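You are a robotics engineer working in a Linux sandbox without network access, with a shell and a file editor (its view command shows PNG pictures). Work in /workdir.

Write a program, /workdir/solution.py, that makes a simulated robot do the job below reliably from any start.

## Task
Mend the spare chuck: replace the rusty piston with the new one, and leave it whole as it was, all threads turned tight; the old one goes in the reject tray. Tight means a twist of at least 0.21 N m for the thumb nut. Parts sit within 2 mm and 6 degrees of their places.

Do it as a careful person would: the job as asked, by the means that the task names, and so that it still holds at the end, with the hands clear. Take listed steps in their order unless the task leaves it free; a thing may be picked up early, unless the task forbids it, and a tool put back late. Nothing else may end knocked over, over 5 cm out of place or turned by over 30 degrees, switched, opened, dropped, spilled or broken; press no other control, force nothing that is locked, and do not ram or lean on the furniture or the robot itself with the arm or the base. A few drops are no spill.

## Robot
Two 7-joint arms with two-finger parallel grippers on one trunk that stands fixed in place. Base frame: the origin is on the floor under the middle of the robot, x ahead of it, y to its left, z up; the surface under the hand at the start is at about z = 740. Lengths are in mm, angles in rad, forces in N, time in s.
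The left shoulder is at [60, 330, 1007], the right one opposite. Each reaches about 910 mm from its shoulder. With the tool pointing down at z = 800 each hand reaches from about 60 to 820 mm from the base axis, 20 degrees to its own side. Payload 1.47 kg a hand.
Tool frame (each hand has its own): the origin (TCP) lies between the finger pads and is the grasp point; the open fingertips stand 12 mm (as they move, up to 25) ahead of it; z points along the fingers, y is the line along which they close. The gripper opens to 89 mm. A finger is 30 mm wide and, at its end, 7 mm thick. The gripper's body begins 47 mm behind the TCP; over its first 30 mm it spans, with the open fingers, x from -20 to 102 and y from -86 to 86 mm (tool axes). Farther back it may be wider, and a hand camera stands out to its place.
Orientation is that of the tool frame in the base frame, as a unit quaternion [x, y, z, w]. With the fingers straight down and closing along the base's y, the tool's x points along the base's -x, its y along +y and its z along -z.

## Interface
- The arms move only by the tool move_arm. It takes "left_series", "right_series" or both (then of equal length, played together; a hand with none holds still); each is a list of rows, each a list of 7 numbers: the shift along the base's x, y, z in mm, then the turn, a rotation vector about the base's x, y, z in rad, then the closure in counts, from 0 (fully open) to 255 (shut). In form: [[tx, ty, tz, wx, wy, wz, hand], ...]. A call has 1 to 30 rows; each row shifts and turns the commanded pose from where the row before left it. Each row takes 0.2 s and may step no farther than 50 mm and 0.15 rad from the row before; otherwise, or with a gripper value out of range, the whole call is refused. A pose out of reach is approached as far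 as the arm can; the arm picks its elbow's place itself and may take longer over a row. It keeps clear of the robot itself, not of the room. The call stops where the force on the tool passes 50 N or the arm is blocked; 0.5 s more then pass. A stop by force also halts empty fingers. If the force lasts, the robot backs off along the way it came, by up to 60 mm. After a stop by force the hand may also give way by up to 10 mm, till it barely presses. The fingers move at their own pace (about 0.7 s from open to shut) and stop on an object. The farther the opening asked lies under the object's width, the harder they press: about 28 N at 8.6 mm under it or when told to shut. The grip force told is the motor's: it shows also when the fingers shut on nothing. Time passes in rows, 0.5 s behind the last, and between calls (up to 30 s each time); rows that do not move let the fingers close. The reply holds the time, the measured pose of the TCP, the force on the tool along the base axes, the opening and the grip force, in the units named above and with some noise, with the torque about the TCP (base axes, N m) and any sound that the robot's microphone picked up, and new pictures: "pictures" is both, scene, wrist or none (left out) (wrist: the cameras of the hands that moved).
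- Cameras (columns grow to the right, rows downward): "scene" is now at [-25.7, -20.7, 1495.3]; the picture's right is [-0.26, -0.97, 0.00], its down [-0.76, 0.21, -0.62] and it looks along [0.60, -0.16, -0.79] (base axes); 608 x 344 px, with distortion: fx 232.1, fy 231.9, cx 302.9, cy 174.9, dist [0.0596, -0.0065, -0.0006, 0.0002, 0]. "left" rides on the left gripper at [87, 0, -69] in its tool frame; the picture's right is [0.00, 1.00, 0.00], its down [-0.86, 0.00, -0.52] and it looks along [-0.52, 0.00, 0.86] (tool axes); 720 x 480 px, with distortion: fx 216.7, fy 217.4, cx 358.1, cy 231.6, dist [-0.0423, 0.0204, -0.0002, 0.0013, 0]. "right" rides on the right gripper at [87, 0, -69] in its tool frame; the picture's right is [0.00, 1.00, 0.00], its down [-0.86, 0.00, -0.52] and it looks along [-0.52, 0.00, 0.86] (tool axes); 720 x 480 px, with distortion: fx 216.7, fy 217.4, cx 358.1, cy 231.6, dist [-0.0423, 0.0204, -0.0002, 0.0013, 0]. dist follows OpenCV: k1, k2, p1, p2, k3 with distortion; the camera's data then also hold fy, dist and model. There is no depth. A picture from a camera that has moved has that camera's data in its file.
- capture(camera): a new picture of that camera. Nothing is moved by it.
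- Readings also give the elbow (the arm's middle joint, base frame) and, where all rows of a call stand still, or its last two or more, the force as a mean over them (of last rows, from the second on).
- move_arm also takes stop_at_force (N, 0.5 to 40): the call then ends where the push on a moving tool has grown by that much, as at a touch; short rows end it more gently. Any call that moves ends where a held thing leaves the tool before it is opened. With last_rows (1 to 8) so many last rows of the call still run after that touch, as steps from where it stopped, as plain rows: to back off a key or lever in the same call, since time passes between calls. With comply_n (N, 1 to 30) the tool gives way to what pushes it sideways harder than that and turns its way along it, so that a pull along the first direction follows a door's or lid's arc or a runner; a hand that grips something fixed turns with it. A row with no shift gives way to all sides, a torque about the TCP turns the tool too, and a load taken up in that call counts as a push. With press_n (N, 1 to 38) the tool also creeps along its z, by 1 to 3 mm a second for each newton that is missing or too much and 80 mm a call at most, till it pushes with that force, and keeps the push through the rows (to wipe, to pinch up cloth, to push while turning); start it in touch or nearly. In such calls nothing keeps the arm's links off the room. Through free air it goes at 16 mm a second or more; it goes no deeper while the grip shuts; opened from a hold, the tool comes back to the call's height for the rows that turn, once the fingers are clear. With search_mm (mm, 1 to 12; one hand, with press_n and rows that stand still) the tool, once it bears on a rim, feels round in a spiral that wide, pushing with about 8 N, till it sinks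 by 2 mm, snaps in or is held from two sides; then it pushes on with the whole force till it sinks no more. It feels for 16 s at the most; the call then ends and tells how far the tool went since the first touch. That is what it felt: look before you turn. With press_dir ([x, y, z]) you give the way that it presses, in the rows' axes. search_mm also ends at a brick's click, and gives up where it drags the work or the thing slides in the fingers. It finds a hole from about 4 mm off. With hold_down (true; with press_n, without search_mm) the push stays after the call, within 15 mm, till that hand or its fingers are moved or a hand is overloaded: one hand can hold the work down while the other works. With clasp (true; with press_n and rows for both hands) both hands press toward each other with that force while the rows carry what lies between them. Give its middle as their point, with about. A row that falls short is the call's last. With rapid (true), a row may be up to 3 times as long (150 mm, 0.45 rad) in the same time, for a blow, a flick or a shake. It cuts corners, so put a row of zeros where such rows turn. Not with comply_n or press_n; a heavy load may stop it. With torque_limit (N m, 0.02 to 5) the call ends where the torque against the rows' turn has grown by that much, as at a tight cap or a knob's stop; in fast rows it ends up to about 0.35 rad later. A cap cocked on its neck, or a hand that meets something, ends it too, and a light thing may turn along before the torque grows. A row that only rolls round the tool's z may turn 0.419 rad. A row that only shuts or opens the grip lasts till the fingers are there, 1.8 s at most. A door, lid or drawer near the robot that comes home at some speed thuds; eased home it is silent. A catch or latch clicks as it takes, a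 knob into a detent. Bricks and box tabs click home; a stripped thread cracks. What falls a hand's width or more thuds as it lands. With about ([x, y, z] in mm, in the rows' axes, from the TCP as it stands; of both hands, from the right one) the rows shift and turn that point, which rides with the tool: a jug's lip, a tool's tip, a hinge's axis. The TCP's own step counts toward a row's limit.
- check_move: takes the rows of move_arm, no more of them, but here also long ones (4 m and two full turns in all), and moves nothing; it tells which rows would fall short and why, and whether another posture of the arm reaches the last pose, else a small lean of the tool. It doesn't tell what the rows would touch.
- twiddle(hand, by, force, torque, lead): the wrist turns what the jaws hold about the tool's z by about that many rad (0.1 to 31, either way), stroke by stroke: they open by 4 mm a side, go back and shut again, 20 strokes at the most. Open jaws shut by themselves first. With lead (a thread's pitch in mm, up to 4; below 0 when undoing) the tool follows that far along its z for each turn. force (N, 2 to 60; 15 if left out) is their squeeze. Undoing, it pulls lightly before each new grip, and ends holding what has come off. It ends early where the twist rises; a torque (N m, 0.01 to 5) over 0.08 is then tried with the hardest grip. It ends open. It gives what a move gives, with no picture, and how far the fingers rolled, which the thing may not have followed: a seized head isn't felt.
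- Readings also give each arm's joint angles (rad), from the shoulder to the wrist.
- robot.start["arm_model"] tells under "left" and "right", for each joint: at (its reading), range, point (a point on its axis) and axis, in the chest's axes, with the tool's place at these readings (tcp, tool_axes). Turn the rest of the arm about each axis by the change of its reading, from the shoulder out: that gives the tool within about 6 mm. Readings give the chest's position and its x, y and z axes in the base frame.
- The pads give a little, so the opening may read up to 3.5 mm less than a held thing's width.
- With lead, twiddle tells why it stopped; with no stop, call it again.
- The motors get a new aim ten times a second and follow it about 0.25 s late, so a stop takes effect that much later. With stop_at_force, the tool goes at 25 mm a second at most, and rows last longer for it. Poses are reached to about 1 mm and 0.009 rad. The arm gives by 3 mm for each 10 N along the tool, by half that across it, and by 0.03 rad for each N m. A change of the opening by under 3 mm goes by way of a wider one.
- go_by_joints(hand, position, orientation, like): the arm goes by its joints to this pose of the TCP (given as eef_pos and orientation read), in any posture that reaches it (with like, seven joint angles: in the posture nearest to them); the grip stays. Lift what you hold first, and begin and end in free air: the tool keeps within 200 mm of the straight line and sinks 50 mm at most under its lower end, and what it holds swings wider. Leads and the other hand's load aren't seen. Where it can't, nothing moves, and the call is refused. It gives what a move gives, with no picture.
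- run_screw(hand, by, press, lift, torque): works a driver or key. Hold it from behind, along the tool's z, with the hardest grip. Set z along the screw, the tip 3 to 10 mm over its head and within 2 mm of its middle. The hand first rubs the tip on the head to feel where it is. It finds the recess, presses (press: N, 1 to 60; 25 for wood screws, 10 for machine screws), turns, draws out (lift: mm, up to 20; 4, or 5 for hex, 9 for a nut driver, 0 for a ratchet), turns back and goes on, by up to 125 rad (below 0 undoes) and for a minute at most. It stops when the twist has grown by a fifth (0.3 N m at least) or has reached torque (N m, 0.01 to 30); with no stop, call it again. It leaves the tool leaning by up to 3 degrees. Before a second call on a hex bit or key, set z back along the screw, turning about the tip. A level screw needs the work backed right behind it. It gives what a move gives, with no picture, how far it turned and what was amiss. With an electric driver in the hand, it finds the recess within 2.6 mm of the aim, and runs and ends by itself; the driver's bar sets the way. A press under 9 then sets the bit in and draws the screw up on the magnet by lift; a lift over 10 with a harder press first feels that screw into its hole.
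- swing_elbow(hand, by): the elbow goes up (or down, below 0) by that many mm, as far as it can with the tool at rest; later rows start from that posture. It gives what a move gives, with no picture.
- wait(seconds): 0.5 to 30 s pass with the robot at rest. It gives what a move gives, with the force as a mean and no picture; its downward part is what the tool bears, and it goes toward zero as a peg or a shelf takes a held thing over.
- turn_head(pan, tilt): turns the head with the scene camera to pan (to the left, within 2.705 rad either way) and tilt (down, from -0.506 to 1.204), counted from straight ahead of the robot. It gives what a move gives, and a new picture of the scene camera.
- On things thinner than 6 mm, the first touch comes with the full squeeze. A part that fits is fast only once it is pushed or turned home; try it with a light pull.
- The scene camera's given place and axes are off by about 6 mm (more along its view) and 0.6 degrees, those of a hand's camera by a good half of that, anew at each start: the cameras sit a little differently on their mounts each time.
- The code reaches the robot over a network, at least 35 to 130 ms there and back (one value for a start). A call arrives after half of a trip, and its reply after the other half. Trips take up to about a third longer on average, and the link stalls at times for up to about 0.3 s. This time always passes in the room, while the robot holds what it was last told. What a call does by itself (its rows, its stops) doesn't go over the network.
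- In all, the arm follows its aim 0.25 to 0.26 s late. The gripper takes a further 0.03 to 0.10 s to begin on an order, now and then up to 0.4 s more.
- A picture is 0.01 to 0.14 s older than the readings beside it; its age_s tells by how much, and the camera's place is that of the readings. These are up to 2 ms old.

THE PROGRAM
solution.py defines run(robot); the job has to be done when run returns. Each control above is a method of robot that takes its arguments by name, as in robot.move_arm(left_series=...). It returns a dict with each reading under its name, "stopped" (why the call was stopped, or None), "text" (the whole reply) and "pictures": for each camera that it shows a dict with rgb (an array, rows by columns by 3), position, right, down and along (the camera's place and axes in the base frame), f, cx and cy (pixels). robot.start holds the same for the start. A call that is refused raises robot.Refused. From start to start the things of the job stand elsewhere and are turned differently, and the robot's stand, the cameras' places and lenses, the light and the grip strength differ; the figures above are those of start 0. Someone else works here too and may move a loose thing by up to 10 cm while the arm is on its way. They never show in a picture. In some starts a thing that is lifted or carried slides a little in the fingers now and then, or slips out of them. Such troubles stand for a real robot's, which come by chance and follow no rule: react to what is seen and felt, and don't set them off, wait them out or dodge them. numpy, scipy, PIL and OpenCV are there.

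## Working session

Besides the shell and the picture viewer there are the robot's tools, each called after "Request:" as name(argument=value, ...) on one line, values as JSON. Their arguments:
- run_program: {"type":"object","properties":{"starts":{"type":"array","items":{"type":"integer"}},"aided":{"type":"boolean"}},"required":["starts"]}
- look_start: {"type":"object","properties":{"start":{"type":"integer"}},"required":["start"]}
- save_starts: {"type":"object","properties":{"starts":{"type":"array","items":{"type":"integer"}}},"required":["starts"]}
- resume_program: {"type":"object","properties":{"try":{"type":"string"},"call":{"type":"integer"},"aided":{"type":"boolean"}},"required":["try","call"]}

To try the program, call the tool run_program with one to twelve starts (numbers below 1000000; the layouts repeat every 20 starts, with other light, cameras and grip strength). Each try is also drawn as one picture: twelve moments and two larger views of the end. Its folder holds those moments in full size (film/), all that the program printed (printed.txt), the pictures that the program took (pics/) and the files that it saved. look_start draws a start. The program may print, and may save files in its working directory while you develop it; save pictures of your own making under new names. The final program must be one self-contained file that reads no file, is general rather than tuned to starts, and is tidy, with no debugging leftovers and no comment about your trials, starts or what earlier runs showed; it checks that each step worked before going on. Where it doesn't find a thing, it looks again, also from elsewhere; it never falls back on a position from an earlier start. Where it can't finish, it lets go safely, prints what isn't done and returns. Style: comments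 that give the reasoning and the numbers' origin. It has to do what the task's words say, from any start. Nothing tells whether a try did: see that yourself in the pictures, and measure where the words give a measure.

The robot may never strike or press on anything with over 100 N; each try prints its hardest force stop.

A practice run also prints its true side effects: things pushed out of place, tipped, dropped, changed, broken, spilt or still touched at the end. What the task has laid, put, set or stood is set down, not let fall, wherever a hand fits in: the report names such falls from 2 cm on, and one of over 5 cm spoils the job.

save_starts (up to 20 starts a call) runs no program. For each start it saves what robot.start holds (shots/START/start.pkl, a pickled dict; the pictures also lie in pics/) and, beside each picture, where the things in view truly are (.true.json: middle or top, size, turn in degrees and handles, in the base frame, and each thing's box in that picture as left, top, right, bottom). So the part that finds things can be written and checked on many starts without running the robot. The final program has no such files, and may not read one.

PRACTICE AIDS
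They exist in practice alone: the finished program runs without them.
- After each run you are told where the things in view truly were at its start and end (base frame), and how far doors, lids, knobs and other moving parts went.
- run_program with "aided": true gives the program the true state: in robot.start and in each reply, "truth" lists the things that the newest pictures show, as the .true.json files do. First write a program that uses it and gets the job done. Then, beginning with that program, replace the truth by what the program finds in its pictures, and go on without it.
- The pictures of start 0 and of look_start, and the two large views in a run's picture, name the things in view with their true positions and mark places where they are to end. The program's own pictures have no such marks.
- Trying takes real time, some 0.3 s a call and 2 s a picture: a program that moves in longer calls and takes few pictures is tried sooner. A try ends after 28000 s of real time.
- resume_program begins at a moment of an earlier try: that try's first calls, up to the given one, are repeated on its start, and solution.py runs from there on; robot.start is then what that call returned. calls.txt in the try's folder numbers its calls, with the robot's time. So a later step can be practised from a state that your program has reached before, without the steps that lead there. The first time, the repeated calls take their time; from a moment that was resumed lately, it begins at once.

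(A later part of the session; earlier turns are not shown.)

```bash
cd /workdir && sed -n 1,420p solution.py
```

```text
"""Mends the pallet chuck: the rusty piston goes to the reject tray and the new one takes its place.

The service sheet gives the build: body, piston, disc spring pack, cover, two thumb nuts. The chuck
is taken apart in the reverse order, with the parts parked on bare table, and built up again.

Things are found by their colour and then measured by fitting their shapes to the edges in the hand
camera's pictures. Each part is looked at just before it is gripped, again in the hand, and once more
after it is let go; every contact is made by touch. A step that went wrong is tried again from what
is seen then. Lengths are in mm, angles in rad, forces in N and twists in N m.
"""

from collections import namedtuple
from contextlib import suppress
from functools import cached_property, partial
from itertools import chain, cycle, dropwhile, product

import cv2
import numpy as np
from scipy.optimize import least_squares
from scipy.spatial.transform import Rotation


class Setback(Exception):
    """Something went otherwise than meant; another attempt may put it right."""


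# ---------------------------------------------------------------------------
# Poses (4 x 4 matrices, mm)
# ---------------------------------------------------------------------------

UP = np.array([0.0, 0.0, 1.0])
inv = np.linalg.inv
norm = np.linalg.norm


def pose(shift=(0, 0, 0), turn=(0, 0, 0)):
    """The pose with this origin and this rotation vector."""
    matrix = np.eye(4)
    matrix[:3, :3] = cv2.Rodrigues(np.array(turn, float))[0]
    matrix[:3, 3] = shift
    return matrix


def spin(angle):
    return pose(turn=(0, 0, angle))


def raised(matrix, height):
    return pose((0, 0, height)) @ matrix


def carried(matrix, points):
    return np.asarray(points, float) @ matrix[:3, :3].T + matrix[:3, 3]


def turn_between(a, b):
    """The rotation vector, in base axes, that turns pose a into pose b."""
    return Rotation.from_matrix(b[:3, :3] @ a[:3, :3].T).as_rotvec()


def tilt_of(matrix):
    return np.arccos(np.clip(matrix[2, 2], -1, 1))


def yaw_of(matrix):
    return np.arctan2(matrix[1, 0], matrix[0, 0])


def wrapped(angle):
    return (angle + np.pi) % (2 * np.pi) - np.pi


# ---------------------------------------------------------------------------
# Shapes: one description serves for seeing a thing and for keeping off it
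# ---------------------------------------------------------------------------

class Round(namedtuple("Round", "r z0 z1 x y", defaults=(0, 0))):
    """An upright cylinder."""

    def beside(self, points):
        return np.hypot(points[..., 0] - self.x, points[..., 1] - self.y) - self.r

    def outline(self, pitch):
        a = np.linspace(0, 2 * np.pi, max(12, int(2 * np.pi * self.r / pitch)), endpoint=False)
        return (np.c_[self.x + self.r * np.cos(a), self.y + self.r * np.sin(a)],
                np.c_[-np.sin(a), np.cos(a)])

    def uprights(self, eye):
        """Where the lines of sight graze the side."""
        dx, dy = eye[0] - self.x, eye[1] - self.y
        if np.hypot(dx, dy) <= self.r:
            return []
        a = np.arctan2(dy, dx) + np.arccos(self.r / np.hypot(dx, dy)) * np.array([-1, 1])
        return np.c_[self.x + self.r * np.cos(a), self.y + self.r * np.sin(a)]


class Block(namedtuple("Block", "hx hy z0 z1 x y", defaults=(0, 0))):
    """An upright box, given by its half widths."""

    def beside(self, points):
        dx = abs(points[..., 0] - self.x) - self.hx
        dy = abs(points[..., 1] - self.y) - self.hy
        return np.hypot(np.maximum(dx, 0), np.maximum(dy, 0)) + np.minimum(np.maximum(dx, dy), 0)

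    def outline(self, pitch):
        corners = self.uprights(None)
        points, ways = [], []
        for a, b in zip(corners, np.roll(corners, -1, 0)):
            n = max(2, int(norm(b - a) / pitch))
            points.append(a + np.outer((np.arange(n) + 0.5) / n, b - a))
            ways.append(np.tile((b - a) / norm(b - a), (n, 1)))
        return np.vstack(points), np.vstack(ways)

    def uprights(self, eye):
        return np.array([(1, 1), (-1, 1), (-1, -1), (1, -1)]) * (self.hx, self.hy) + (self.x, self.y)


class Shape:
    """Solids less holes; the origin is the middle of the underside. Edges get a point every pitch mm."""

    def __init__(self, solids, holes=(), pitch=2.0):
        self.solids, self.holes, self.pitch = list(solids), list(holes), pitch
        points, ways = [], []
        for piece in self.solids + self.holes:
            xy, way = piece.outline(pitch)
            for z in (piece.z0, piece.z1):
                points.append(np.c_[xy, np.full(len(xy), z)])
                ways.append(np.c_[way, np.zeros(len(xy))])
        self.rims, self.rim_ways = np.vstack(points), np.vstack(ways)
        self.radius, self.height = norm(self.rims[:, :2], axis=1).max(), self.rims[:, 2].max()
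        # Turned over like this, its widest solid is where it was.
        waist = self.rims[norm(self.rims[:, :2], axis=1) > self.radius - 0.1, 2].mean()
        self.turned_over = pose((0, 0, 2 * waist), (0, np.pi, 0))
        self.is_round = all(isinstance(s, Round) for s in self.solids)

    def distance(self, points):
        """Signed distance of points (in the shape's frame) from its surface."""
        def to(piece):
            side = piece.beside(points)
            over = np.maximum(piece.z0 - points[..., 2], points[..., 2] - piece.z1)
            return np.hypot(np.maximum(side, 0), np.maximum(over, 0)) + np.minimum(np.maximum(side, over), 0)
        distance = np.min([to(s) for s in self.solids], axis=0)
        for hole in self.holes:
            distance = np.maximum(distance, -to(hole._replace(z0=hole.z0 - 0.5, z1=hole.z1 + 0.5)))
        return distance

    def lines(self, eye):
        """Points on all edges and outlines, and the directions in which these run there."""
        points, ways = [self.rims], [self.rim_ways]
        for solid in self.solids:
            z = np.arange(solid.z0 + self.pitch / 2, solid.z1, self.pitch)
            for xy in solid.uprights(eye):
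                points.append(np.c_[np.tile(xy, (len(z), 1)), z])
                ways.append(np.tile(UP, (len(z), 1)))
        return np.vstack(points), np.vstack(ways)

    def edges(self, eye):
        """Those of the lines that can be seen from the eye."""
        points, ways = self.lines(eye)
        seen = ~self.hides(points, eye)
        return points[seen], ways[seen]

    def hides(self, points, eye):
        sight = (eye - points) / norm(eye - points, axis=1)[:, None]
        steps = np.geomspace(0.6, 90, 22)[:, None, None]
        return (self.distance(points + steps * sight) < -0.12).any(axis=0)


class Assembly(Shape):
    """Several shapes, each at its pose."""

    def __init__(self, members):
        self.members = list(members)
        self.rims = np.vstack([carried(at, shape.rims) for shape, at in self.members])

    def distance(self, points):
        return np.min([shape.distance(carried(inv(at), points)) for shape, at in self.members], axis=0)

    def lines(self, eye):
        lines = [(at, *shape.lines(carried(inv(at), eye))) for shape, at in self.members]
        return (np.vstack([carried(at, points) for at, points, _ in lines]),
                np.vstack([ways @ at[:3, :3].T for at, _, ways in lines]))


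def gap(shape, at, others):
    """The room between a shape at this pose and an assembly; below 0 they overlap."""
    return min(others.distance(carried(at, shape.rims)).min(),
               shape.distance(carried(inv(at), others.rims)).min())


# ---------------------------------------------------------------------------
# The hand
# ---------------------------------------------------------------------------

DOWN = pose(turn=(0, np.pi, 0))
CAMERA_ON_TOOL = pose((87, 0, -69), (0, -np.arcsin(0.518), 0)) @ spin(np.pi / 2)
FULLY_OPEN = 88.8
# The gripper's body as the robot's description gives it, then a generous guess at the wrist.
HAND_BODY = [Block(61, 86, -77, -47, 41), Block(75, 86, -160, -77, 35), Round(65, -300, -160)]


def tip_length(opening):
    """How far the fingertips stand ahead of the TCP (measured by touch on a flat surface)."""
    return np.interp(opening, [0, 16, 30, 40, 54, 68, FULLY_OPEN], [24.5, 25.5, 24.9, 24.2, 22.2, 19.2, 12.4])


def fingers(opening):
    """Pad, back, knuckle and link of both fingers in the tool frame, sized from the hand camera's view."""
    tip, half = tip_length(opening), opening / 2
    return [Block(hx, (outer - inner) / 2, z0, z1, 0, side * (inner + outer) / 2)
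            for side in (-1, 1)
            for hx, inner, outer, z0, z1 in [(15, half, half + 7.5, tip - 45, tip),
                                             (13, half + 4, half + 14, tip - 50, tip - 18),
                                             (16, half + 4, half + 27, tip - 66, tip - 40),
                                             (19, half + 10, max(half + 42, 72), tip - 95, tip - 58)]]


def hand_shape(*openings):
    """The space that the hand takes up at any of these openings."""
    return Shape(HAND_BODY + [block for opening in openings for block in fingers(opening)], pitch=7)


# ---------------------------------------------------------------------------
# The things. Sizes are measured in close pictures, as the edges show there.
# ---------------------------------------------------------------------------

TABLE = 740.0
# The table from above, in cells, about as far as the arms reach.
CELL = 2.5
MAP = np.dstack(np.mgrid[200:950:CELL, -560:560:CELL])

# Tints are (lighter, redder, bluer) than the table, on a log scale. The table's own stay within this:
TABLE_SCATTER = (0.25, 0.07, 0.05)
# Least and greatest tint of each material, set well outside what its pixels show.
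RED = (-9, 0.6, -9), (9, 9, 9)
YELLOW = (-9, -9, -9), (9, 0.6, -0.3)
BLUE = (-9, -9, 0.28), (9, 0.4, 9)
RUST = (-9, 0.24, -0.3), (0.3, 0.7, 0.08)
STEEL = (-9, -0.1, -0.02), (9, 0.35, 0.25)
BLACK = (-9, -0.1, 0.03), (0.05, 0.35, 0.25)

BODY = Shape([Block(100, 45, 0, 9.5), Block(80, 35, 9.5, 40), Round(4, 40, 58, -60), Round(4, 40, 58, 60)],
             [Round(22.9, 20, 40)], pitch=3)
TRAY = Shape([Block(74.5, 54.5, 3.5, 24.5)], [Block(71.5, 51.5, 5, 24.5)], pitch=5)
PISTON = Shape([Round(19.5, 0, 2.5), Round(22.2, 2.5, 11.6), Round(6.6, 11.6, 46.5)])
SPRING = Shape([Round(16.6, 0, 22)], [Round(7.2, 0, 22)])
COVER = Shape([Block(80, 27, 0, 9.8), Round(23.6, 9.8, 22.6)],
              [Round(17.7, 0, 14), Round(9, 14, 22.6), Round(4.6, 0, 9.8, -60), Round(4.6, 0, 9.8, 60)], pitch=3)
NUT = Shape([Round(8.4, 0, 8.2), Round(14.4, 8.2, 19.1)], [Round(4.1, 0, 19.1)])

TRAY_FLOOR = 4
MIDDLE = 11  # all the parts have their centre of mass about this far over their underside
THREAD_PITCH, THREAD_LENGTH = 1.25, 7.5  # the studs are M8 and stand this far out of the cover


class Thing:
    """rests are the tilts at which it can lie on a flat surface. While it is lost, pose is where it last was."""

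    def __init__(self, name, shape, tint, rests=(0,)):
        self.name, self.shape, self.tint, self.rests = name, shape, tint, rests
        self.pose, self.lost = None, True

    def is_at(self, at):
        self.pose, self.lost = at, False

    def coloured(self, picture):
        """The pixels that have this thing's colour."""
        return ((picture.tints > self.tint[0]) & (picture.tints < self.tint[1])).all(axis=2) & ~picture.bare


ALONG_X, ALONG_Z = (0, 0, np.pi / 2), (np.pi / 2, 0, 0)


class Handle:
    """Where a part is gripped: across this width, at this height, along its y or turned from that.

    The fingers come down over it with this much play a side.
    """

    def __init__(self, width, height, turn=(0, 0, 0), play=7):
        self.width, self.pose, self.loose_opening = width, pose((0, 0, height), turn), width + 2 * play
        self.hand = hand_shape(width, self.loose_opening + play / 2)


class Part(Thing):
    """A part of the chuck. It is fitted by its first handle; the others serve to get it out of a tight spot.

    In the body's frame, seat is its place and entry the height at which it first meets a hole, stem or stud.
    """

    def __init__(self, name, shape, tint, rests, handles, seat, entry):
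        super().__init__(name, shape, tint, rests)
        self.handles, self.handle, self.seat, self.entry = handles, handles[0], pose(seat), entry
        # A slight lean of the tool adds 70 mm of reach, but a nut has to be turned about the tool's own axis.
        self.most_lean = 0.03 if shape is NUT else 0.33
        # A small part that fell over is set down as upright as the hand can turn it; from the smaller
        # tilts it rights itself. A nut on its head needs two goes, the first of which lays it on its rim.
        self.set_down_tilts = (0,) if shape is COVER else (0, 0.3, 0.5, 0.8, 1.7)
        self.blocked_ways = []


# ---------------------------------------------------------------------------
# Pictures and the fitting of shapes to them
# ---------------------------------------------------------------------------

Match = namedtuple("Match", "points found across offset sure length")
# Share of a shape's edges that the picture bears out: about 0.5 to 0.8 where the thing is, under 0.3 elsewhere.
CHANCE_FIT, GOOD_FIT, SURE_FIT = 0.2, 0.38, 0.5


def map_points(height):
    return np.dstack([MAP, np.full(MAP.shape[:2], TABLE + height)])


class Picture:
    """A picture with its lens and the camera's pose; a hand's picture also knows what the hand hides."""

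    def __init__(self, data, mount=np.eye(4), opening=None):
        self.focal = np.array([data["f"], data.get("fy", data["f"])], float)
        self.centre = np.array([data["cx"], data["cy"]], float)
        self.dist = np.array(data.get("dist", np.zeros(5)), float)
        self.given = pose(data["position"])
        self.given[:3, :3] = np.array([data["right"], data["down"], data["along"]], float).T
        # On a log scale an edge is as strong in the shade as in the light.
        self.log = np.log(cv2.GaussianBlur(np.asarray(data["rgb"], np.float32), (0, 0), 0.7) + 25)
        self.opening = opening
        self.set_mount(mount)

    def set_mount(self, mount):
        """mount is the camera's true pose in the frame of its given one."""
        self.camera = self.given @ mount
        hidden = np.zeros(self.log.shape[:2], bool)
        if self.opening is not None:
            tool = self.given @ inv(CAMERA_ON_TOOL)
            hidden = self.covered_by(fingers(self.opening), tool)
            # The gripper's body fills the picture's foot.
            hidden[int(self.project(carried(tool, (45, 0, -50)))[1]):] = True
        self.clear = cv2.erode(np.uint8(~hidden), np.ones((5, 5), np.uint8), borderValue=0)

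    def pixels(self, points):
        """Pixels of points given in the camera's frame."""
        xy = np.clip(points[..., :2] / np.maximum(points[..., 2:], 1.0), -2.5, 2.5)
        x, y = xy[..., 0], xy[..., 1]
        k1, k2, p1, p2, k3 = self.dist
        r = x * x + y * y
        grow = 1 + r * (k1 + r * (k2 + r * k3))
        bent = np.stack([x * grow + 2 * p1 * x * y + p2 * (r + 2 * x * x),
                         y * grow + p1 * (r + 2 * y * y) + 2 * p2 * x * y], -1)
        return bent * self.focal + self.centre

    def project(self, points):
        return self.pixels(carried(inv(self.camera), points))

    def covered_by(self, solids, at):
        mask = np.zeros(self.log.shape[:2], np.uint8)
        for solid in solids:
            rims = self.project(carried(at, Shape([solid]).rims))
            cv2.fillConvexPoly(mask, cv2.convexHull(np.int32(rims.round())), 1)
        return mask > 0

    def shows(self, pixels):
        return sampled(self.clear, pixels, cv2.INTER_NEAREST) > 0

    @cached_property
    def tints(self):
        """How much lighter, redder and bluer than the table each pixel is; so light and colour cast drop out."""
        tints = self.log @ np.float32([[1 / 3, 1, 0], [1 / 3, -1, -1], [1 / 3, 0, 1]])
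        rows, columns = self.clear.shape
        v, u = np.float32(np.mgrid[-1:1:rows * 1j, -1:1:columns * 1j])
        terms = np.dstack([np.ones_like(u), u, v, u * u, u * v, v * v])
        # Most of what lies before the robot is table, which is greener than all that stands on it.
        table = self.project(map_points(0)[::3, ::3])
        column, row = np.int32(table[self.shows(table)]).T
        basis, seen = terms[row, column], tints[row, column]
        smooth = np.zeros((6, 3))
        smooth[0] = np.median(seen[seen[:, 1] <= np.median(seen[:, 1])], axis=0)
        for allowed in (1.2, 1.2, 0.9, 0.6, 0.6):
            weight = 1 / (1 + (norm((seen - basis @ smooth) / TABLE_SCATTER, axis=1) / allowed) ** 4)
            stiffness = np.diag([0, 1, 1, 1, 1, 1]) * len(seen) / 1000
            smooth = np.linalg.solve(basis.T * weight @ basis + stiffness, basis.T * weight @ seen)
        return tints - terms @ np.float32(smooth)

    @cached_property
    def bare(self):
        return norm(self.tints / TABLE_SCATTER, axis=2) < 1

    def match_edges(self, shape, to_camera, reach, behind):
        """Looks across each visible edge of the shape, within reach pixels, for an edge of the picture."""
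        points, ways = shape.edges(inv(to_camera)[:3, 3])
        if not len(points):
            return None
        at = self.pixels(carried(to_camera, points))
        along = self.pixels(carried(to_camera, points + ways)) - at
        length = norm(along, axis=1)
        keep = self.shows(at) & (length > 0.05)
        if behind is not None:
            # An edge right against another thing proves nothing, as it may be that thing's.
            placed = carried(self.camera @ to_camera, points)
            keep &= ~behind.hides(placed, self.camera[:3, 3]) & (behind.distance(placed) > 1.5)
        if keep.sum() < max(12, len(keep) / 8):
            return None
        points, at, along, length = points[keep], at[keep], along[keep] / length[keep, None], length[keep]
        across = along[:, ::-1] * (1, -1)
        offsets = np.arange(-reach - 1.5, reach + 1.6, 0.5)
        lines = at[:, None] + offsets[:, None] * across[:, None]
        left, middle, right = (sampled(self.log, lines + k * along[:, None]) for k in (-1, 0, 1))
        profile = (left + middle + right) / 3
        # Only the part of a change that runs across the edge counts, so that crossing edges don't.
        step = norm(profile[:, 4:] - profile[:, :-4], axis=2)
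        step = np.maximum(step - norm(right - left, axis=2)[:, 2:-2], 0) * self.shows(lines[:, 2:-2])
        offsets = offsets[3:-3]
        before, here, after = step[:, :-2], step[:, 1:-1], step[:, 2:]
        merit = np.sqrt(np.minimum(here, 0.5)) * (here >= before) * (here > after) * np.exp(-(offsets / reach) ** 2)
        best = np.arange(len(at)), merit.argmax(axis=1)
        bend = np.minimum(before[best] - 2 * here[best] + after[best], -1e-6)
        offset = offsets[best[1]] + np.clip(0.25 * (before[best] - after[best]) / bend, -0.25, 0.25)
        # Grain makes steps of up to 0.03; from 0.12 on an edge is beyond doubt.
        sure = np.clip((here[best] - 0.03) / 0.09, 0, 1) * (merit[best] > 0)
        return Match(points, at + offset[:, None] * across, across, offset, sure, length / length.mean())
```

```bash
cd /workdir && sed -n 420,940p solution.py
```

```text
def sampled(image, pixels, how=cv2.INTER_LINEAR):
    grid = np.float32(pixels if pixels.ndim == 3 else pixels[None])
    return cv2.remap(image, grid, None, how).reshape(pixels.shape[:-1] + image.shape[2:])


def fit_edges(shape, pictures, to_camera, start, spread, reach, behind=None):
    """Finds the numbers x for which the shape, put at to_camera(x, picture), lies on the pictures' edges.

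    spread tells how far each number is likely to be from its start (0 holds it), and reach how many
    pixels off the edges may be at first. Gives x, the share of the edge points that the pictures bear
    out, and how many points could be checked.
    """
    start, spread = np.array(start, float), np.maximum(spread, 1e-6)
    x = start.copy()
    for within in [r for r in (18, 13, 9, 7, 5, 3, 2, 1.5) if r <= reach] + [None]:
        matches = [(p, p.match_edges(shape, to_camera(x, p), within or 1.5, behind)) for p in pictures]
        matches = [(p, m) for p, m in matches if m is not None]
        if not matches:
            return x, 0.0, 0
        whole = Match(*map(np.concatenate, zip(*(m for _, m in matches))))
        if within is None:
            return x, np.average(whole.sure * np.exp(-whole.offset ** 2), weights=whole.length), len(whole.points)

        def misses(numbers):
            at = np.vstack([p.pixels(carried(to_camera(numbers, p), m.points)) for p, m in matches])
            return ((at - whole.found) * whole.across).sum(axis=1)
        miss = misses(x)
        slopes = np.stack([(misses(x + d) - miss) * 100 for d in np.diag(spread) / 100], 1)
        move = np.zeros(len(x))
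        for _ in range(4):
            # Edges that stay far off belong to something else and lose their weight.
            weight = whole.sure * whole.length / (1 + ((miss + slopes @ move) / (0.3 * within)) ** 2) ** 2
            move = -np.linalg.solve(slopes.T * weight @ slopes + np.eye(len(x)),
                                    slopes.T @ (weight * miss) + (x - start) / spread)
        x = x + move * spread


Fit = namedtuple("Fit", "score pose points", defaults=(0,))


def fit_pose(shape, pictures, guesses, shift, turn, reach=7, behind=None):
    """The best fit from any of the guessed poses; shift and turn are the spreads along the shape's own axes."""
    fits = []
    for guess in guesses:
        x, score, points = fit_edges(shape, pictures, lambda x, p: inv(p.camera) @ guess @ pose(x[:3], x[3:]),
                                     np.zeros(6), np.r_[shift, turn], reach, behind)
        fits.append(Fit(score, guess @ pose(x[:3], x[3:]), points))
    return max(fits, key=lambda fit: fit.score)


def nearby(guess):
    """Guesses round a rough one, so that one of them starts on the right ones of several parallel edges."""
    return [pose((x, y, 0)) @ guess for x, y in product((-8, 0, 8), repeat=2)]


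def calibrate(shape, pictures, guess):
    """From pictures taken round a thing on the table: how the camera truly sits, and the thing's fit.

    The mount is off by several mm, and the parts have only about half a mm of play. As the wrist turns,
    the mount's error turns with it while the thing stays, which tells the two apart. The fit's score
    is that of the picture that agrees least.
    """
    x, spread = np.zeros(9), np.array([4, 4, 4, 0.007, 0.007, 0.007, 8, 8, 0.05])
    points = shape.rims[::25]

    def standing(x):
        return pose((x[6], x[7], 0)) @ guess @ spin(x[8])

    def to_camera(x, picture):
        return inv(picture.given @ pose(x[:3], x[3:6])) @ standing(x)

    def misses(x, seen):
        return np.concatenate([x / spread] + [(p.pixels(carried(to_camera(x, p), points)) - pixels).ravel()
                                              for p, pixels in seen])
    # Each picture is first fitted by itself. One that catches the wrong edges sits out the first round.
    for _ in range(2):
        fits = [fit_pose(shape, [p], nearby(standing(x)), (5, 5, 5), (0.01, 0.01, 0.03), reach=9) for p in pictures]
        seen = [(p, p.project(carried(fit.pose, points))) for p, fit in zip(pictures, fits)
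                if fit.score >= 0.75 * max(other.score for other in fits)]
        x = least_squares(misses, x, x_scale=spread, loss="soft_l1", args=(seen,)).x
        x = fit_edges(shape, pictures, to_camera, x, spread, reach=3)[0]
        for picture in pictures:
            picture.set_mount(pose(x[:3], x[3:6]))
    scores = [fit_pose(shape, [p], [standing(x)], (0.1, 0.1, 0.1), (0, 0, 0), reach=1.5).score for p in pictures]
    return pose(x[:3], x[3:6]), Fit(min(scores), standing(x))

# ---------------------------------------------------------------------------
# The bench: what is known to be where
# ---------------------------------------------------------------------------

AROUND = np.arange(8) * np.pi / 4


def on_map(values, points):
    return sampled(np.float32(values), (points[:, :2] - MAP[0, 0])[:, ::-1] / CELL)


def from_above(pictures, masks, height):
    """For each cell at this height over the table: the share of the pictures that show their mask there."""
    votes, voters = np.zeros((2, *MAP.shape[:2]), np.float32)
    for picture, mask in zip(pictures, masks):
        pixels = picture.project(map_points(height))
        shown = picture.shows(pixels)
        votes += shown * sampled(np.float32(mask), pixels)
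        voters += shown
    return votes / np.maximum(voters, 1)


def likely_places(shape, pictures, masks, height):
    """Poses on the table where the masks, at this height, fill the shape's outline; the best first.

    Pictures from different places agree only at a thing's true height, and the outline must be filled
    without spilling over. That tells the parts from their drawings on the service sheet.
    """
    cells = int((shape.radius + 16) / CELL)
    around = np.dstack(np.mgrid[-cells:cells + 1, -cells:cells + 1]) * CELL
    votes = from_above(pictures, masks, height)
    yaws = [0] if shape.is_round else np.arange(0, np.pi, np.pi / 36)
    scores = []
    for yaw in yaws:
        beside = np.min([solid.beside(around @ spin(yaw)[:2, :2]) for solid in shape.solids], axis=0)
        inside, ring = beside < 0, abs(beside - 11) < 5
        scores.append(cv2.filter2D(votes, -1, np.float32(inside / inside.sum() - ring / ring.sum())))
    score, best_yaw = np.max(scores, axis=0), np.argmax(scores, axis=0)
    places = []
    while score.max() > 0.25 and len(places) < 8:
        cell = np.unravel_index(score.argmax(), score.shape)
        places.append(pose((*MAP[cell], TABLE)) @ spin(yaws[best_yaw[cell]]))
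        score[norm(MAP - MAP[cell], axis=2) < shape.radius + 20] = 0
    return places


def on_table(at):
    """The upright pose on the table under this one."""
    return pose((*at[:2, 3], TABLE)) @ spin(yaw_of(at))


def resting(shape, at, turn):
    """The pose at this place on a level surface, tipped by this turn about the shape's own axes."""
    tipped = pose((0, 0, MIDDLE), turn) @ pose((0, 0, -MIDDLE))
    return at @ raised(tipped, -carried(tipped, shape.rims)[:, 2].min())


class Bench:
    def __init__(self):
        self.body = Thing("chuck", BODY, STEEL)
        self.tray = Thing("reject tray", TRAY, YELLOW)
        # A piston can lie on its rim or on rim and stem; it is held by its stem or else by its disc.
        handles = [Handle(14, 35), Handle(44.5, 7, play=3)]
        self.rusty, self.new = (Part(name, PISTON, tint, (0, np.pi / 2, 1.98), handles, (0, 0, 20), 40)
                                for name, tint in [("rusty piston", RUST), ("new piston", STEEL)])
        # The spring pack can lie on its side; it is held across or else by its ends.
        handles = [Handle(33, 16), Handle(33, 11, play=3), Handle(22, 11, ALONG_Z)]
        self.spring = Part("spring pack", SPRING, BLUE, (0, np.pi / 2), handles, (0, 0, 32), 67)
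        # The cover is held by its sides or else by its boss.
        handles = [Handle(54, 7), Handle(47, 21.5, ALONG_X)]
        self.cover = Part("cover", COVER, RED, (0, np.pi), handles, (0, 0, 40), 67)
        # A nut can lie on collar and head, on its rim or on its head; it is held by its head or else by its ends.
        handles = [Handle(30, 13), Handle(30, 13, play=3), Handle(19, 9.5, ALONG_Z)]
        self.nuts = [Part("thumb nut", NUT, BLACK, (0, 0.9, np.pi / 2, np.pi), handles, (x, 0, 50), 58)
                     for x in (-60, 60)]
        self.build = [self.new, self.spring, self.cover, *self.nuts]
        self.parts = [self.rusty, *self.build]
        self.bare = np.ones(MAP.shape[:2], bool)
        self.clutter_height = np.zeros(MAP.shape[:2])

    def place_whole_chuck(self, at):
        self.body.is_at(at)
        for part in self.parts:
            if part is not self.new:
                part.is_at(at @ part.seat)

    def off_seat(self, part):
        """How far the part is beside its seat, and how far above it."""
        offset = (inv(self.body.pose @ part.seat) @ part.pose)[:3, 3]
        return norm(offset[:2]), offset[2]

    def is_seated(self, part):
        """As near as the pictures can tell; there the bore, stem or studs hold it to less than 1 mm."""
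        return not part.lost and norm(self.off_seat(part)) < 3 and tilt_of(part.pose) < np.radians(6)

    def is_on_stud(self, part):
        """Standing beside the stud, a nut would be 12 mm off it or more."""
        beside, above = self.off_seat(part)
        return part in self.nuts and beside < 8 and above < 10 and tilt_of(part.pose) < 0.15

    def is_on_chuck(self, part):
        middle = carried(inv(self.body.pose) @ part.pose, (0, 0, MIDDLE))
        return BODY.solids[0].beside(middle) < 25 and middle[2] > 26

    def is_in_tray(self, part):
        middle = carried(inv(self.tray.pose) @ part.pose, (0, 0, MIDDLE))
        return TRAY.holes[0].beside(middle) < -15 and middle[2] < TRAY.height

    def chuck(self, but=None):
        """The chuck as far as it is built, in the body's frame."""
        return Assembly([(BODY, np.eye(4))] + [(part.shape, part.seat) for part in self.parts
                                               if part is not but and self.is_seated(part)])

    def known(self, but=None):
        return [thing for thing in (self.body, self.tray, *self.parts) if not thing.lost and thing is not but]

    def others(self, but=None):
        return Assembly((thing.shape, thing.pose) for thing in self.known(but))

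    def map_clutter(self, pictures):
        """Notes where the table is bare, and how high the unknown things on it may stand."""
        self.bare = from_above(pictures, [picture.bare for picture in pictures], 0) > 0.3
        near_known = self.others().distance(map_points(0)) < 20
        seen = from_above(pictures, [picture.clear for picture in pictures], 0) > 0
        unknown = np.uint8(seen & ~self.bare & ~near_known)
        large = cv2.morphologyEx(unknown, cv2.MORPH_OPEN, np.ones((int(60 / CELL),) * 2, np.uint8))
        # What is large is taken to be like the service sheet, which leans away from the robot, 265 mm up over 130.
        for row in range(1, len(large)):
            self.clutter_height[row] = (self.clutter_height[row - 1] + CELL * 265 / 130) * large[row]
        self.clutter_height = np.minimum(self.clutter_height, 265)

    def has_room(self, shape, at, others, room):
        """Whether a shape at this pose keeps that far from the table, the clutter and the other things."""
        rims = carried(at, shape.rims)
        return (rims[:, 2] - TABLE - on_map(self.clutter_height, rims)).min() > room and gap(shape, at, others) > room

    def parking_place(self, part):
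        """A place before the chuck where the part stands on bare table with room for the fingers.

        The nuts fan out to the sides and the cover goes farthest, so that no part is carried over another.
        The table next to the chuck stays free for whatever may fall off it.
        """
        middle = self.body.pose[:2, 3]
        before = 240 if part is self.cover else 170 if part in self.nuts else 145
        wish = middle + 2.4 * ((self.body.pose @ part.seat)[:2, 3] - middle) - (before, 0)
        level = spin(yaw_of(part.pose))
        free = cv2.distanceTransform(np.uint8(self.bare), cv2.DIST_L2, 3) * CELL
        cells, others = MAP[::4, ::4][free[::4, ::4] > 30], self.others(part)
        for xy in cells[np.argsort(norm(cells - wish, axis=1))]:
            at = pose((*xy, TABLE)) @ level
            # An opened finger and its knuckle need 34 mm beside the part.
            if on_map(free, carried(at, part.shape.rims)).min() > 15 and gap(part.shape, at, others) > 38:
                return at
        raise Setback(f"there is no bare table for the {part.name}")

    def sightings(self, thing, pictures):
        """Where the pictures show the thing's colour with nothing known there to account for it."""
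        masks = []
        for picture in pictures:
            explained = np.zeros_like(picture.bare)
            for other in sorted(self.known(thing), key=lambda t: t.pose[2, 3]):
                covered = cv2.dilate(np.uint8(picture.covered_by(other.shape.solids, other.pose)), None, iterations=2)
                explained = np.where(covered, other.coloured(picture), explained)
            masks.append(thing.coloured(picture) & ~explained)
        # It may lie on the table or on top of the chuck.
        ground = np.zeros(MAP.shape[:2])
        for other in {self.body, self.cover} & set(self.known(thing)):
            cells = carried(inv(other.pose), map_points(0))
            for solid in other.shape.solids:
                ground = np.maximum(ground, (solid.beside(cells) < 3) * (other.pose[2, 3] - TABLE + solid.z1))
        # The service sheet and the room round the table have much the same colours as the parts.
        return [at for at in likely_places(thing.shape, pictures, masks, ground + MIDDLE)
                if on_map(self.clutter_height, at[None, :, 3]) < 60 and norm((at - self.body.pose)[:2, 3]) < 450]

    def let_down(self, shape, at, ground):
        """Lowers a shape from over the chuck. Its place is good to about 4 mm, so less overlap means nothing."""
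        height = 70
        while height > -3.5 and (room := gap(shape, raised(at, height), ground) + 3.5) > 0:
            height -= max(room, 1)
        return raised(at, max(height + 3.5, 0))

    def ways_to_lie(self, thing, place):
        """The poses in which the thing may rest at this place: on whatever is there, or part way into its seat."""
        others = self.others(thing)
        for tilt in thing.rests:
            for yaw in AROUND if 0 < tilt < np.pi else [0]:
                yield self.let_down(thing.shape, resting(thing.shape, place @ spin(yaw), (0, tilt, 0)), others)
        if thing in self.parts and norm((self.body.pose @ thing.seat - place)[:2, 3]) < 25:
            for height in np.arange(0, thing.entry - thing.seat[2, 3] + 1, 4):
                yield raised(self.body.pose @ thing.seat, height)

    def ways_to_lean(self, thing, place):
        """Poses at all kinds of tilts, for a thing that is propped up or caught on something."""
        ground = Assembly([(BODY, self.body.pose)])
        for tilt, yaw in product((0.2, 0.5, 0.9, 1.3), AROUND):
            turn = tilt * np.array([np.cos(yaw), np.sin(yaw), 0])
            at = self.let_down(thing.shape, resting(thing.shape, place, turn), ground)
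            yield from (raised(at, height) for height in (0, 10, 20))

    def find_chuck(self, pictures):
        """By the red of its cover, 50 mm over the table; good to about 10 mm before the camera is calibrated."""
        for place in likely_places(COVER, pictures, [self.cover.coloured(picture) for picture in pictures], 50):
            self.place_whole_chuck(place)
            if any(fit_pose(self.chuck(), [p], nearby(place), (5, 5, 5), (0, 0, 0.03)).score > GOOD_FIT for p in pictures):
                return
        raise Setback("the chuck is not in sight")

    def refit(self, thing, pictures, guesses, reach=7):
        """What stands level can only have slid or turned."""
        level = np.sin(tilt_of(guesses[0])) < 0.01
        return fit_pose(thing.shape, pictures, guesses, (3, 3, 0 if level else 3),
                        (0, 0, 0 if thing.shape.is_round else 0.03), reach, self.others(thing))

    def measure(self, thing, pictures, guesses, reach=7):
        """Tells whether the thing is near one of the guessed poses, and notes just where."""
        thing.lost = True
        if guesses:
            fit = self.refit(thing, pictures, guesses, reach)
            if fit.score > GOOD_FIT:
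                thing.is_at(fit.pose)
        return not thing.lost

    def guesses_near(self, thing, pictures, place):
        """Sets of poses to try, the likeliest first, each with the reach in pixels that its spacing calls for."""
        def away(at):
            return norm((at - place)[:2, 3])
        # From afar, a thing of unknown height can seem to be up to 90 mm from where it is.
        places = [at for at in self.sightings(thing, pictures) if away(at) < 90][:2] + [place]
        yield from ((self.ways_to_lie(thing, at), 9) for at in places)
        if gap(thing.shape, places[0], self.others(thing)) < 15:
            yield self.ways_to_lean(thing, places[0]), 18
        if thing.tint is self.body.tint:
            # Its colour doesn't stand out from the chuck's, so it is looked for all over that.
            spots = [self.body.pose @ pose((x, y, 0)) for x in range(-70, 71, 14) for y in range(-28, 29, 14)]
            yield from ((self.ways_to_lie(thing, at), 9) for at in sorted(spots, key=away) if away(at) < 90)

    def recognise(self, thing, pictures, place):
        """Like measure, for a thing that may lie any way up near this place."""
        shape, others = thing.shape, self.others(thing)

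        def is_plausible(fit):
            rims = carried(fit.pose, shape.rims)
            in_view = np.mean([picture.shows(picture.project(rims)) for picture in pictures])
            return in_view > 0.4 and rims[:, 2].min() > TABLE - 4

        def ranked(guesses, reach):
            turn = (0.15, 0.15, 0 if shape.is_round else 0.1)
            fits = [fit_pose(shape, pictures, [at], [0.45 * reach] * 3, turn, reach, others) for at in guesses]
            return sorted(filter(is_plausible, fits), key=lambda fit: -fit.score)
        fit = Fit(0, place)
        for guesses, reach in self.guesses_near(thing, pictures, place):
            # A fit doesn't stray far from its guess, so the best ones go on from where they got.
            best = [first.pose for first in ranked(guesses, reach)[:3]]
            fit = max([fit, *ranked(best, 9)], key=lambda fit: fit.score)
            if fit.score > SURE_FIT:
                break
        if np.pi in thing.rests:
            # Its outline is much the same either way up; the right way accounts for more edges.
            either_way = [fit, *ranked([fit.pose @ shape.turned_over], 9)]
            fit = max(either_way, key=lambda fit: (fit.score - CHANCE_FIT) * fit.points)
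        for rest in (0, np.pi):
            if abs(tilt_of(fit.pose) - rest) * shape.radius < 1.5:
                # Level on the table, it has a height that is known better than the pictures tell it.
                level = resting(shape, on_table(fit.pose), (0, rest, 0))
                height = fit.pose[2, 3] - level[2, 3]
                fit = self.refit(thing, pictures, [raised(level, height) if height > 2.5 else level])
        twins = [other.pose for other in self.known(thing) if other.shape is shape]
        if fit.score > GOOD_FIT and all(norm((twin - fit.pose)[:3, 3]) > 15 for twin in twins):
            thing.is_at(fit.pose)
        return not thing.lost


# ---------------------------------------------------------------------------
# An arm
# ---------------------------------------------------------------------------

STILL = np.zeros(6)
# The last joint ends at 3.05 rad either way. Planned poses keep farther off, as the elbow's place shifts it.
WRIST_END, WRIST_PLANNED = 2.9, 2.55
# From the arm model: the wrist is 247 mm behind the TCP and 76 mm beside the tool's axis, and
# upper arm and forearm take it 649 mm from the shoulder when quite straight.
WRIST_BEHIND, WRIST_BESIDE, STRETCH = 247, 76, 628
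# Up to this lean of the tool, wrist angle and reach follow from these figures.
UPRIGHT = 0.35


class Arm:
    def __init__(self, robot, side):
        self.robot, self.side, self.reply = robot, side, robot.start
        model = robot.start["arm_model"][side]
        self.shoulder = robot.start["chest position"] + np.dot(model["point"][0], robot.start["chest axes"])
        self.sense = -np.sign(np.dot(model["axis"][6], model["tool_axes"][2]))
        self.outward = np.sign(self.shoulder[1])
        # At this wrist angle the camera is on the robot's side of the hand and looks ahead.
        self.camera_near = -2.45 * self.outward
        self.asked_opening = FULLY_OPEN
        self.mount = np.eye(4)

    def reading(self, name):
        return self.reply[f"{self.side}_{name}"]

    @property
    def tool(self):
        return pose(self.reading("eef_pos"), Rotation.from_quat(self.reading("orientation")).as_rotvec())

    @property
    def opening(self):
        return self.reading("opening")

    @property
    def wrist(self):
        """The last joint's angle, anticlockwise from above; at 0 the camera is on the side away from the shoulder."""
        return self.sense * self.reading("joint angles")[6]

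    def yaw_at_zero_wrist(self, point):
        return np.pi + np.arctan2(point[1] - self.shoulder[1], point[0] - self.shoulder[0])

    def angles(self, tool, near=0):
        """The tool's lean from straight down (a rotation vector) and about the wrist angle that it takes."""
        axis = np.array([tool[1, 2], -tool[0, 2], 0])
        lean = axis * np.arctan2(norm(axis), -tool[2, 2]) / max(norm(axis), 1e-9)
        yaw = yaw_of(pose(turn=-lean) @ tool @ DOWN)
        return lean, near + wrapped(yaw - self.yaw_at_zero_wrist(tool[:3, 3]) - near)

    def pointing_down(self, point, wrist):
        """The tool at this point, or as near it as the arm easily reaches."""
        offset = point - self.shoulder
        farthest = WRIST_BESIDE + np.sqrt((STRETCH - 20) ** 2 - (offset[2] + WRIST_BEHIND) ** 2)
        offset[:2] *= min(1, farthest / norm(offset[:2]))
        return pose(self.shoulder + offset) @ spin(self.yaw_at_zero_wrist(point) + wrist) @ DOWN

    def awkwardness(self, tool, most_lean):
        """Endless out of reach; least with the tool upright and its camera on the near side, away from the sheet."""
        if -tool[2, 2] < np.cos(most_lean):
            return np.inf
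        x, y, z = carried(inv(tool), self.shoulder)
        lean, wrist = self.angles(tool)
        if np.hypot(np.hypot(x, y) - WRIST_BESIDE, z + WRIST_BEHIND) > STRETCH or abs(wrist) > WRIST_PLANNED:
            return np.inf
        return norm(lean) + 0.1 * abs(abs(wrist) - 2.2) + 0.01 * abs(wrist - self.wrist)

    def reaches(self, tool):
        """About a tool that leans far, the robot is asked."""
        if tilt_of(tool @ DOWN) < UPRIGHT:
            return True
        poses = self.way(self.tool, tool, 50)[::3] + [tool]
        return "fall short" not in self.robot.check_move(**self.series(self.steps(poses)))["text"]

    def way(self, start, end, stride):
        """Poses a row apart, from the tool as it is turned now, that keep the wrist from its ends."""
        (lean_0, wrist_0), (lean_1, wrist_1) = self.angles(start, self.wrist), self.angles(end)
        first = np.r_[start[:3, 3], lean_0, self.yaw_at_zero_wrist(start[:3, 3]) + wrist_0]
        last = np.r_[end[:3, 3], lean_1, self.yaw_at_zero_wrist(end[:3, 3]) + wrist_1]
        # A row may roll by 0.419 rad if it does nothing else, so a long roll is done apart; other rows turn 0.15.
        roll = np.r_[STILL, wrist_1 - wrist_0] * (abs(wrist_1 - wrist_0) > 0.6)
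        rest = last - roll - first
        rows = int(max(norm(rest[:3]) / stride, (norm(rest[3:6]) + abs(rest[6])) / 0.13)) + 1
        stations = np.linspace(first, first + rest, rows + 1)
        # The wrist angle is known well only with the tool nearly upright, so that is where it rolls.
        k = np.argmin(np.maximum(norm(stations[:, 3:6], axis=1), UPRIGHT))
        rolling = np.linspace(stations[k], stations[k] + roll, int(np.ceil(abs(roll[6]) / 0.4)) + 1)
        stations = [*stations[:k], *rolling, *(stations[k + 1:] + roll)]
        return [pose(s[:3], s[3:6]) @ spin(s[6]) @ DOWN for s in stations]

    def steps(self, poses):
        return [np.r_[b[:3, 3] - a[:3, 3], turn_between(a, b)] for a, b in zip([self.tool] + poses, poses)]

    def series(self, steps):
        closure = 255 * (1 - np.clip(self.asked_opening / FULLY_OPEN, 0, 1))
        return {f"{self.side}_series": [np.r_[step, closure].round(5).tolist() for step in steps]}

    def play(self, steps, **limits):
        """Plays the rows; tells whether something stopped them."""
        for first in range(0, len(steps), 30):
            self.reply = self.robot.move_arm(**self.series(steps[first:first + 30]), **limits)
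            if self.reply["stopped"]:
                return True
        return False

    def follow(self, poses):
        """Tells whether the tool got to the last pose; falling short isn't reported, so it is measured."""
        stopped = self.play(self.steps(poses))
        miss, = self.steps(poses[-1:])
        return not stopped and norm(miss[:3]) < 10 and norm(miss[3:]) < 0.06

    def settle(self, target):
        """Works off what a move left over, as far as the arm's finest steps (0.7 mm, 0.009 rad) allow."""
        for _ in range(6):
            miss, = self.steps([target])
            if norm(miss[:2]) < 0.4 and abs(miss[2]) < 0.8 and norm(miss[3:]) < 0.007:
                return
            self.play(divided(0.7 * miss, 5, 0.05))

    def set_fingers(self, opening):
        self.asked_opening = opening
        self.play([STILL])

    def roll_to(self, wrist, rise=0, **limits):
        """Rolls the upright tool to this wrist angle while it rises; tells by how many turns it rolled."""
        before = self.angles(self.tool, self.wrist)[1]
        self.play(divided(np.r_[UP * rise, UP * (wrist - self.wrist)], 1, 0.4), **limits)
        return abs(self.angles(self.tool, self.wrist)[1] - before) / (2 * np.pi)

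    def look(self):
        # The picture can be 0.14 s older than the camera's pose, so the arm has to be quite at rest.
        self.play([STILL] * 2, pictures="wrist")
        return Picture(self.reply["pictures"][self.side], self.mount, self.opening)

    def stand_aside(self):
        """Before and beside its own shoulder, the hand is out of the other's way and of the head's view."""
        aside = self.pointing_down(self.shoulder + (240, 150 * self.outward, 0), self.camera_near)
        self.play(rising(max(aside[2, 3] - self.tool[2, 3], 0), 40))
        if not self.follow(self.way(self.tool, aside, 45)):
            raise Setback(f"the {self.side} hand did not get out of the way")


def divided(step, stride, turn_stride=0.1):
    """A shift and turn (six numbers) cut into equal rows of at most these strides."""
    rows = int(max(norm(step[:3]) / stride, norm(step[3:]) / turn_stride)) + 1
    return [step / rows] * rows


def rising(height, stride):
    return divided(np.array([0, 0, height, 0, 0, 0]), stride)


# ---------------------------------------------------------------------------
# Choosing a grip
# ---------------------------------------------------------------------------

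# Where the part sits on the pads: how far off their middle, and how far in from their ends.
FIRM_HOLDS = list(product((0, 4, -4), (12, 9, 5)))
CORNER_HOLDS = list(product((0, 8, -8, 12, -12), (3, 2)))
```

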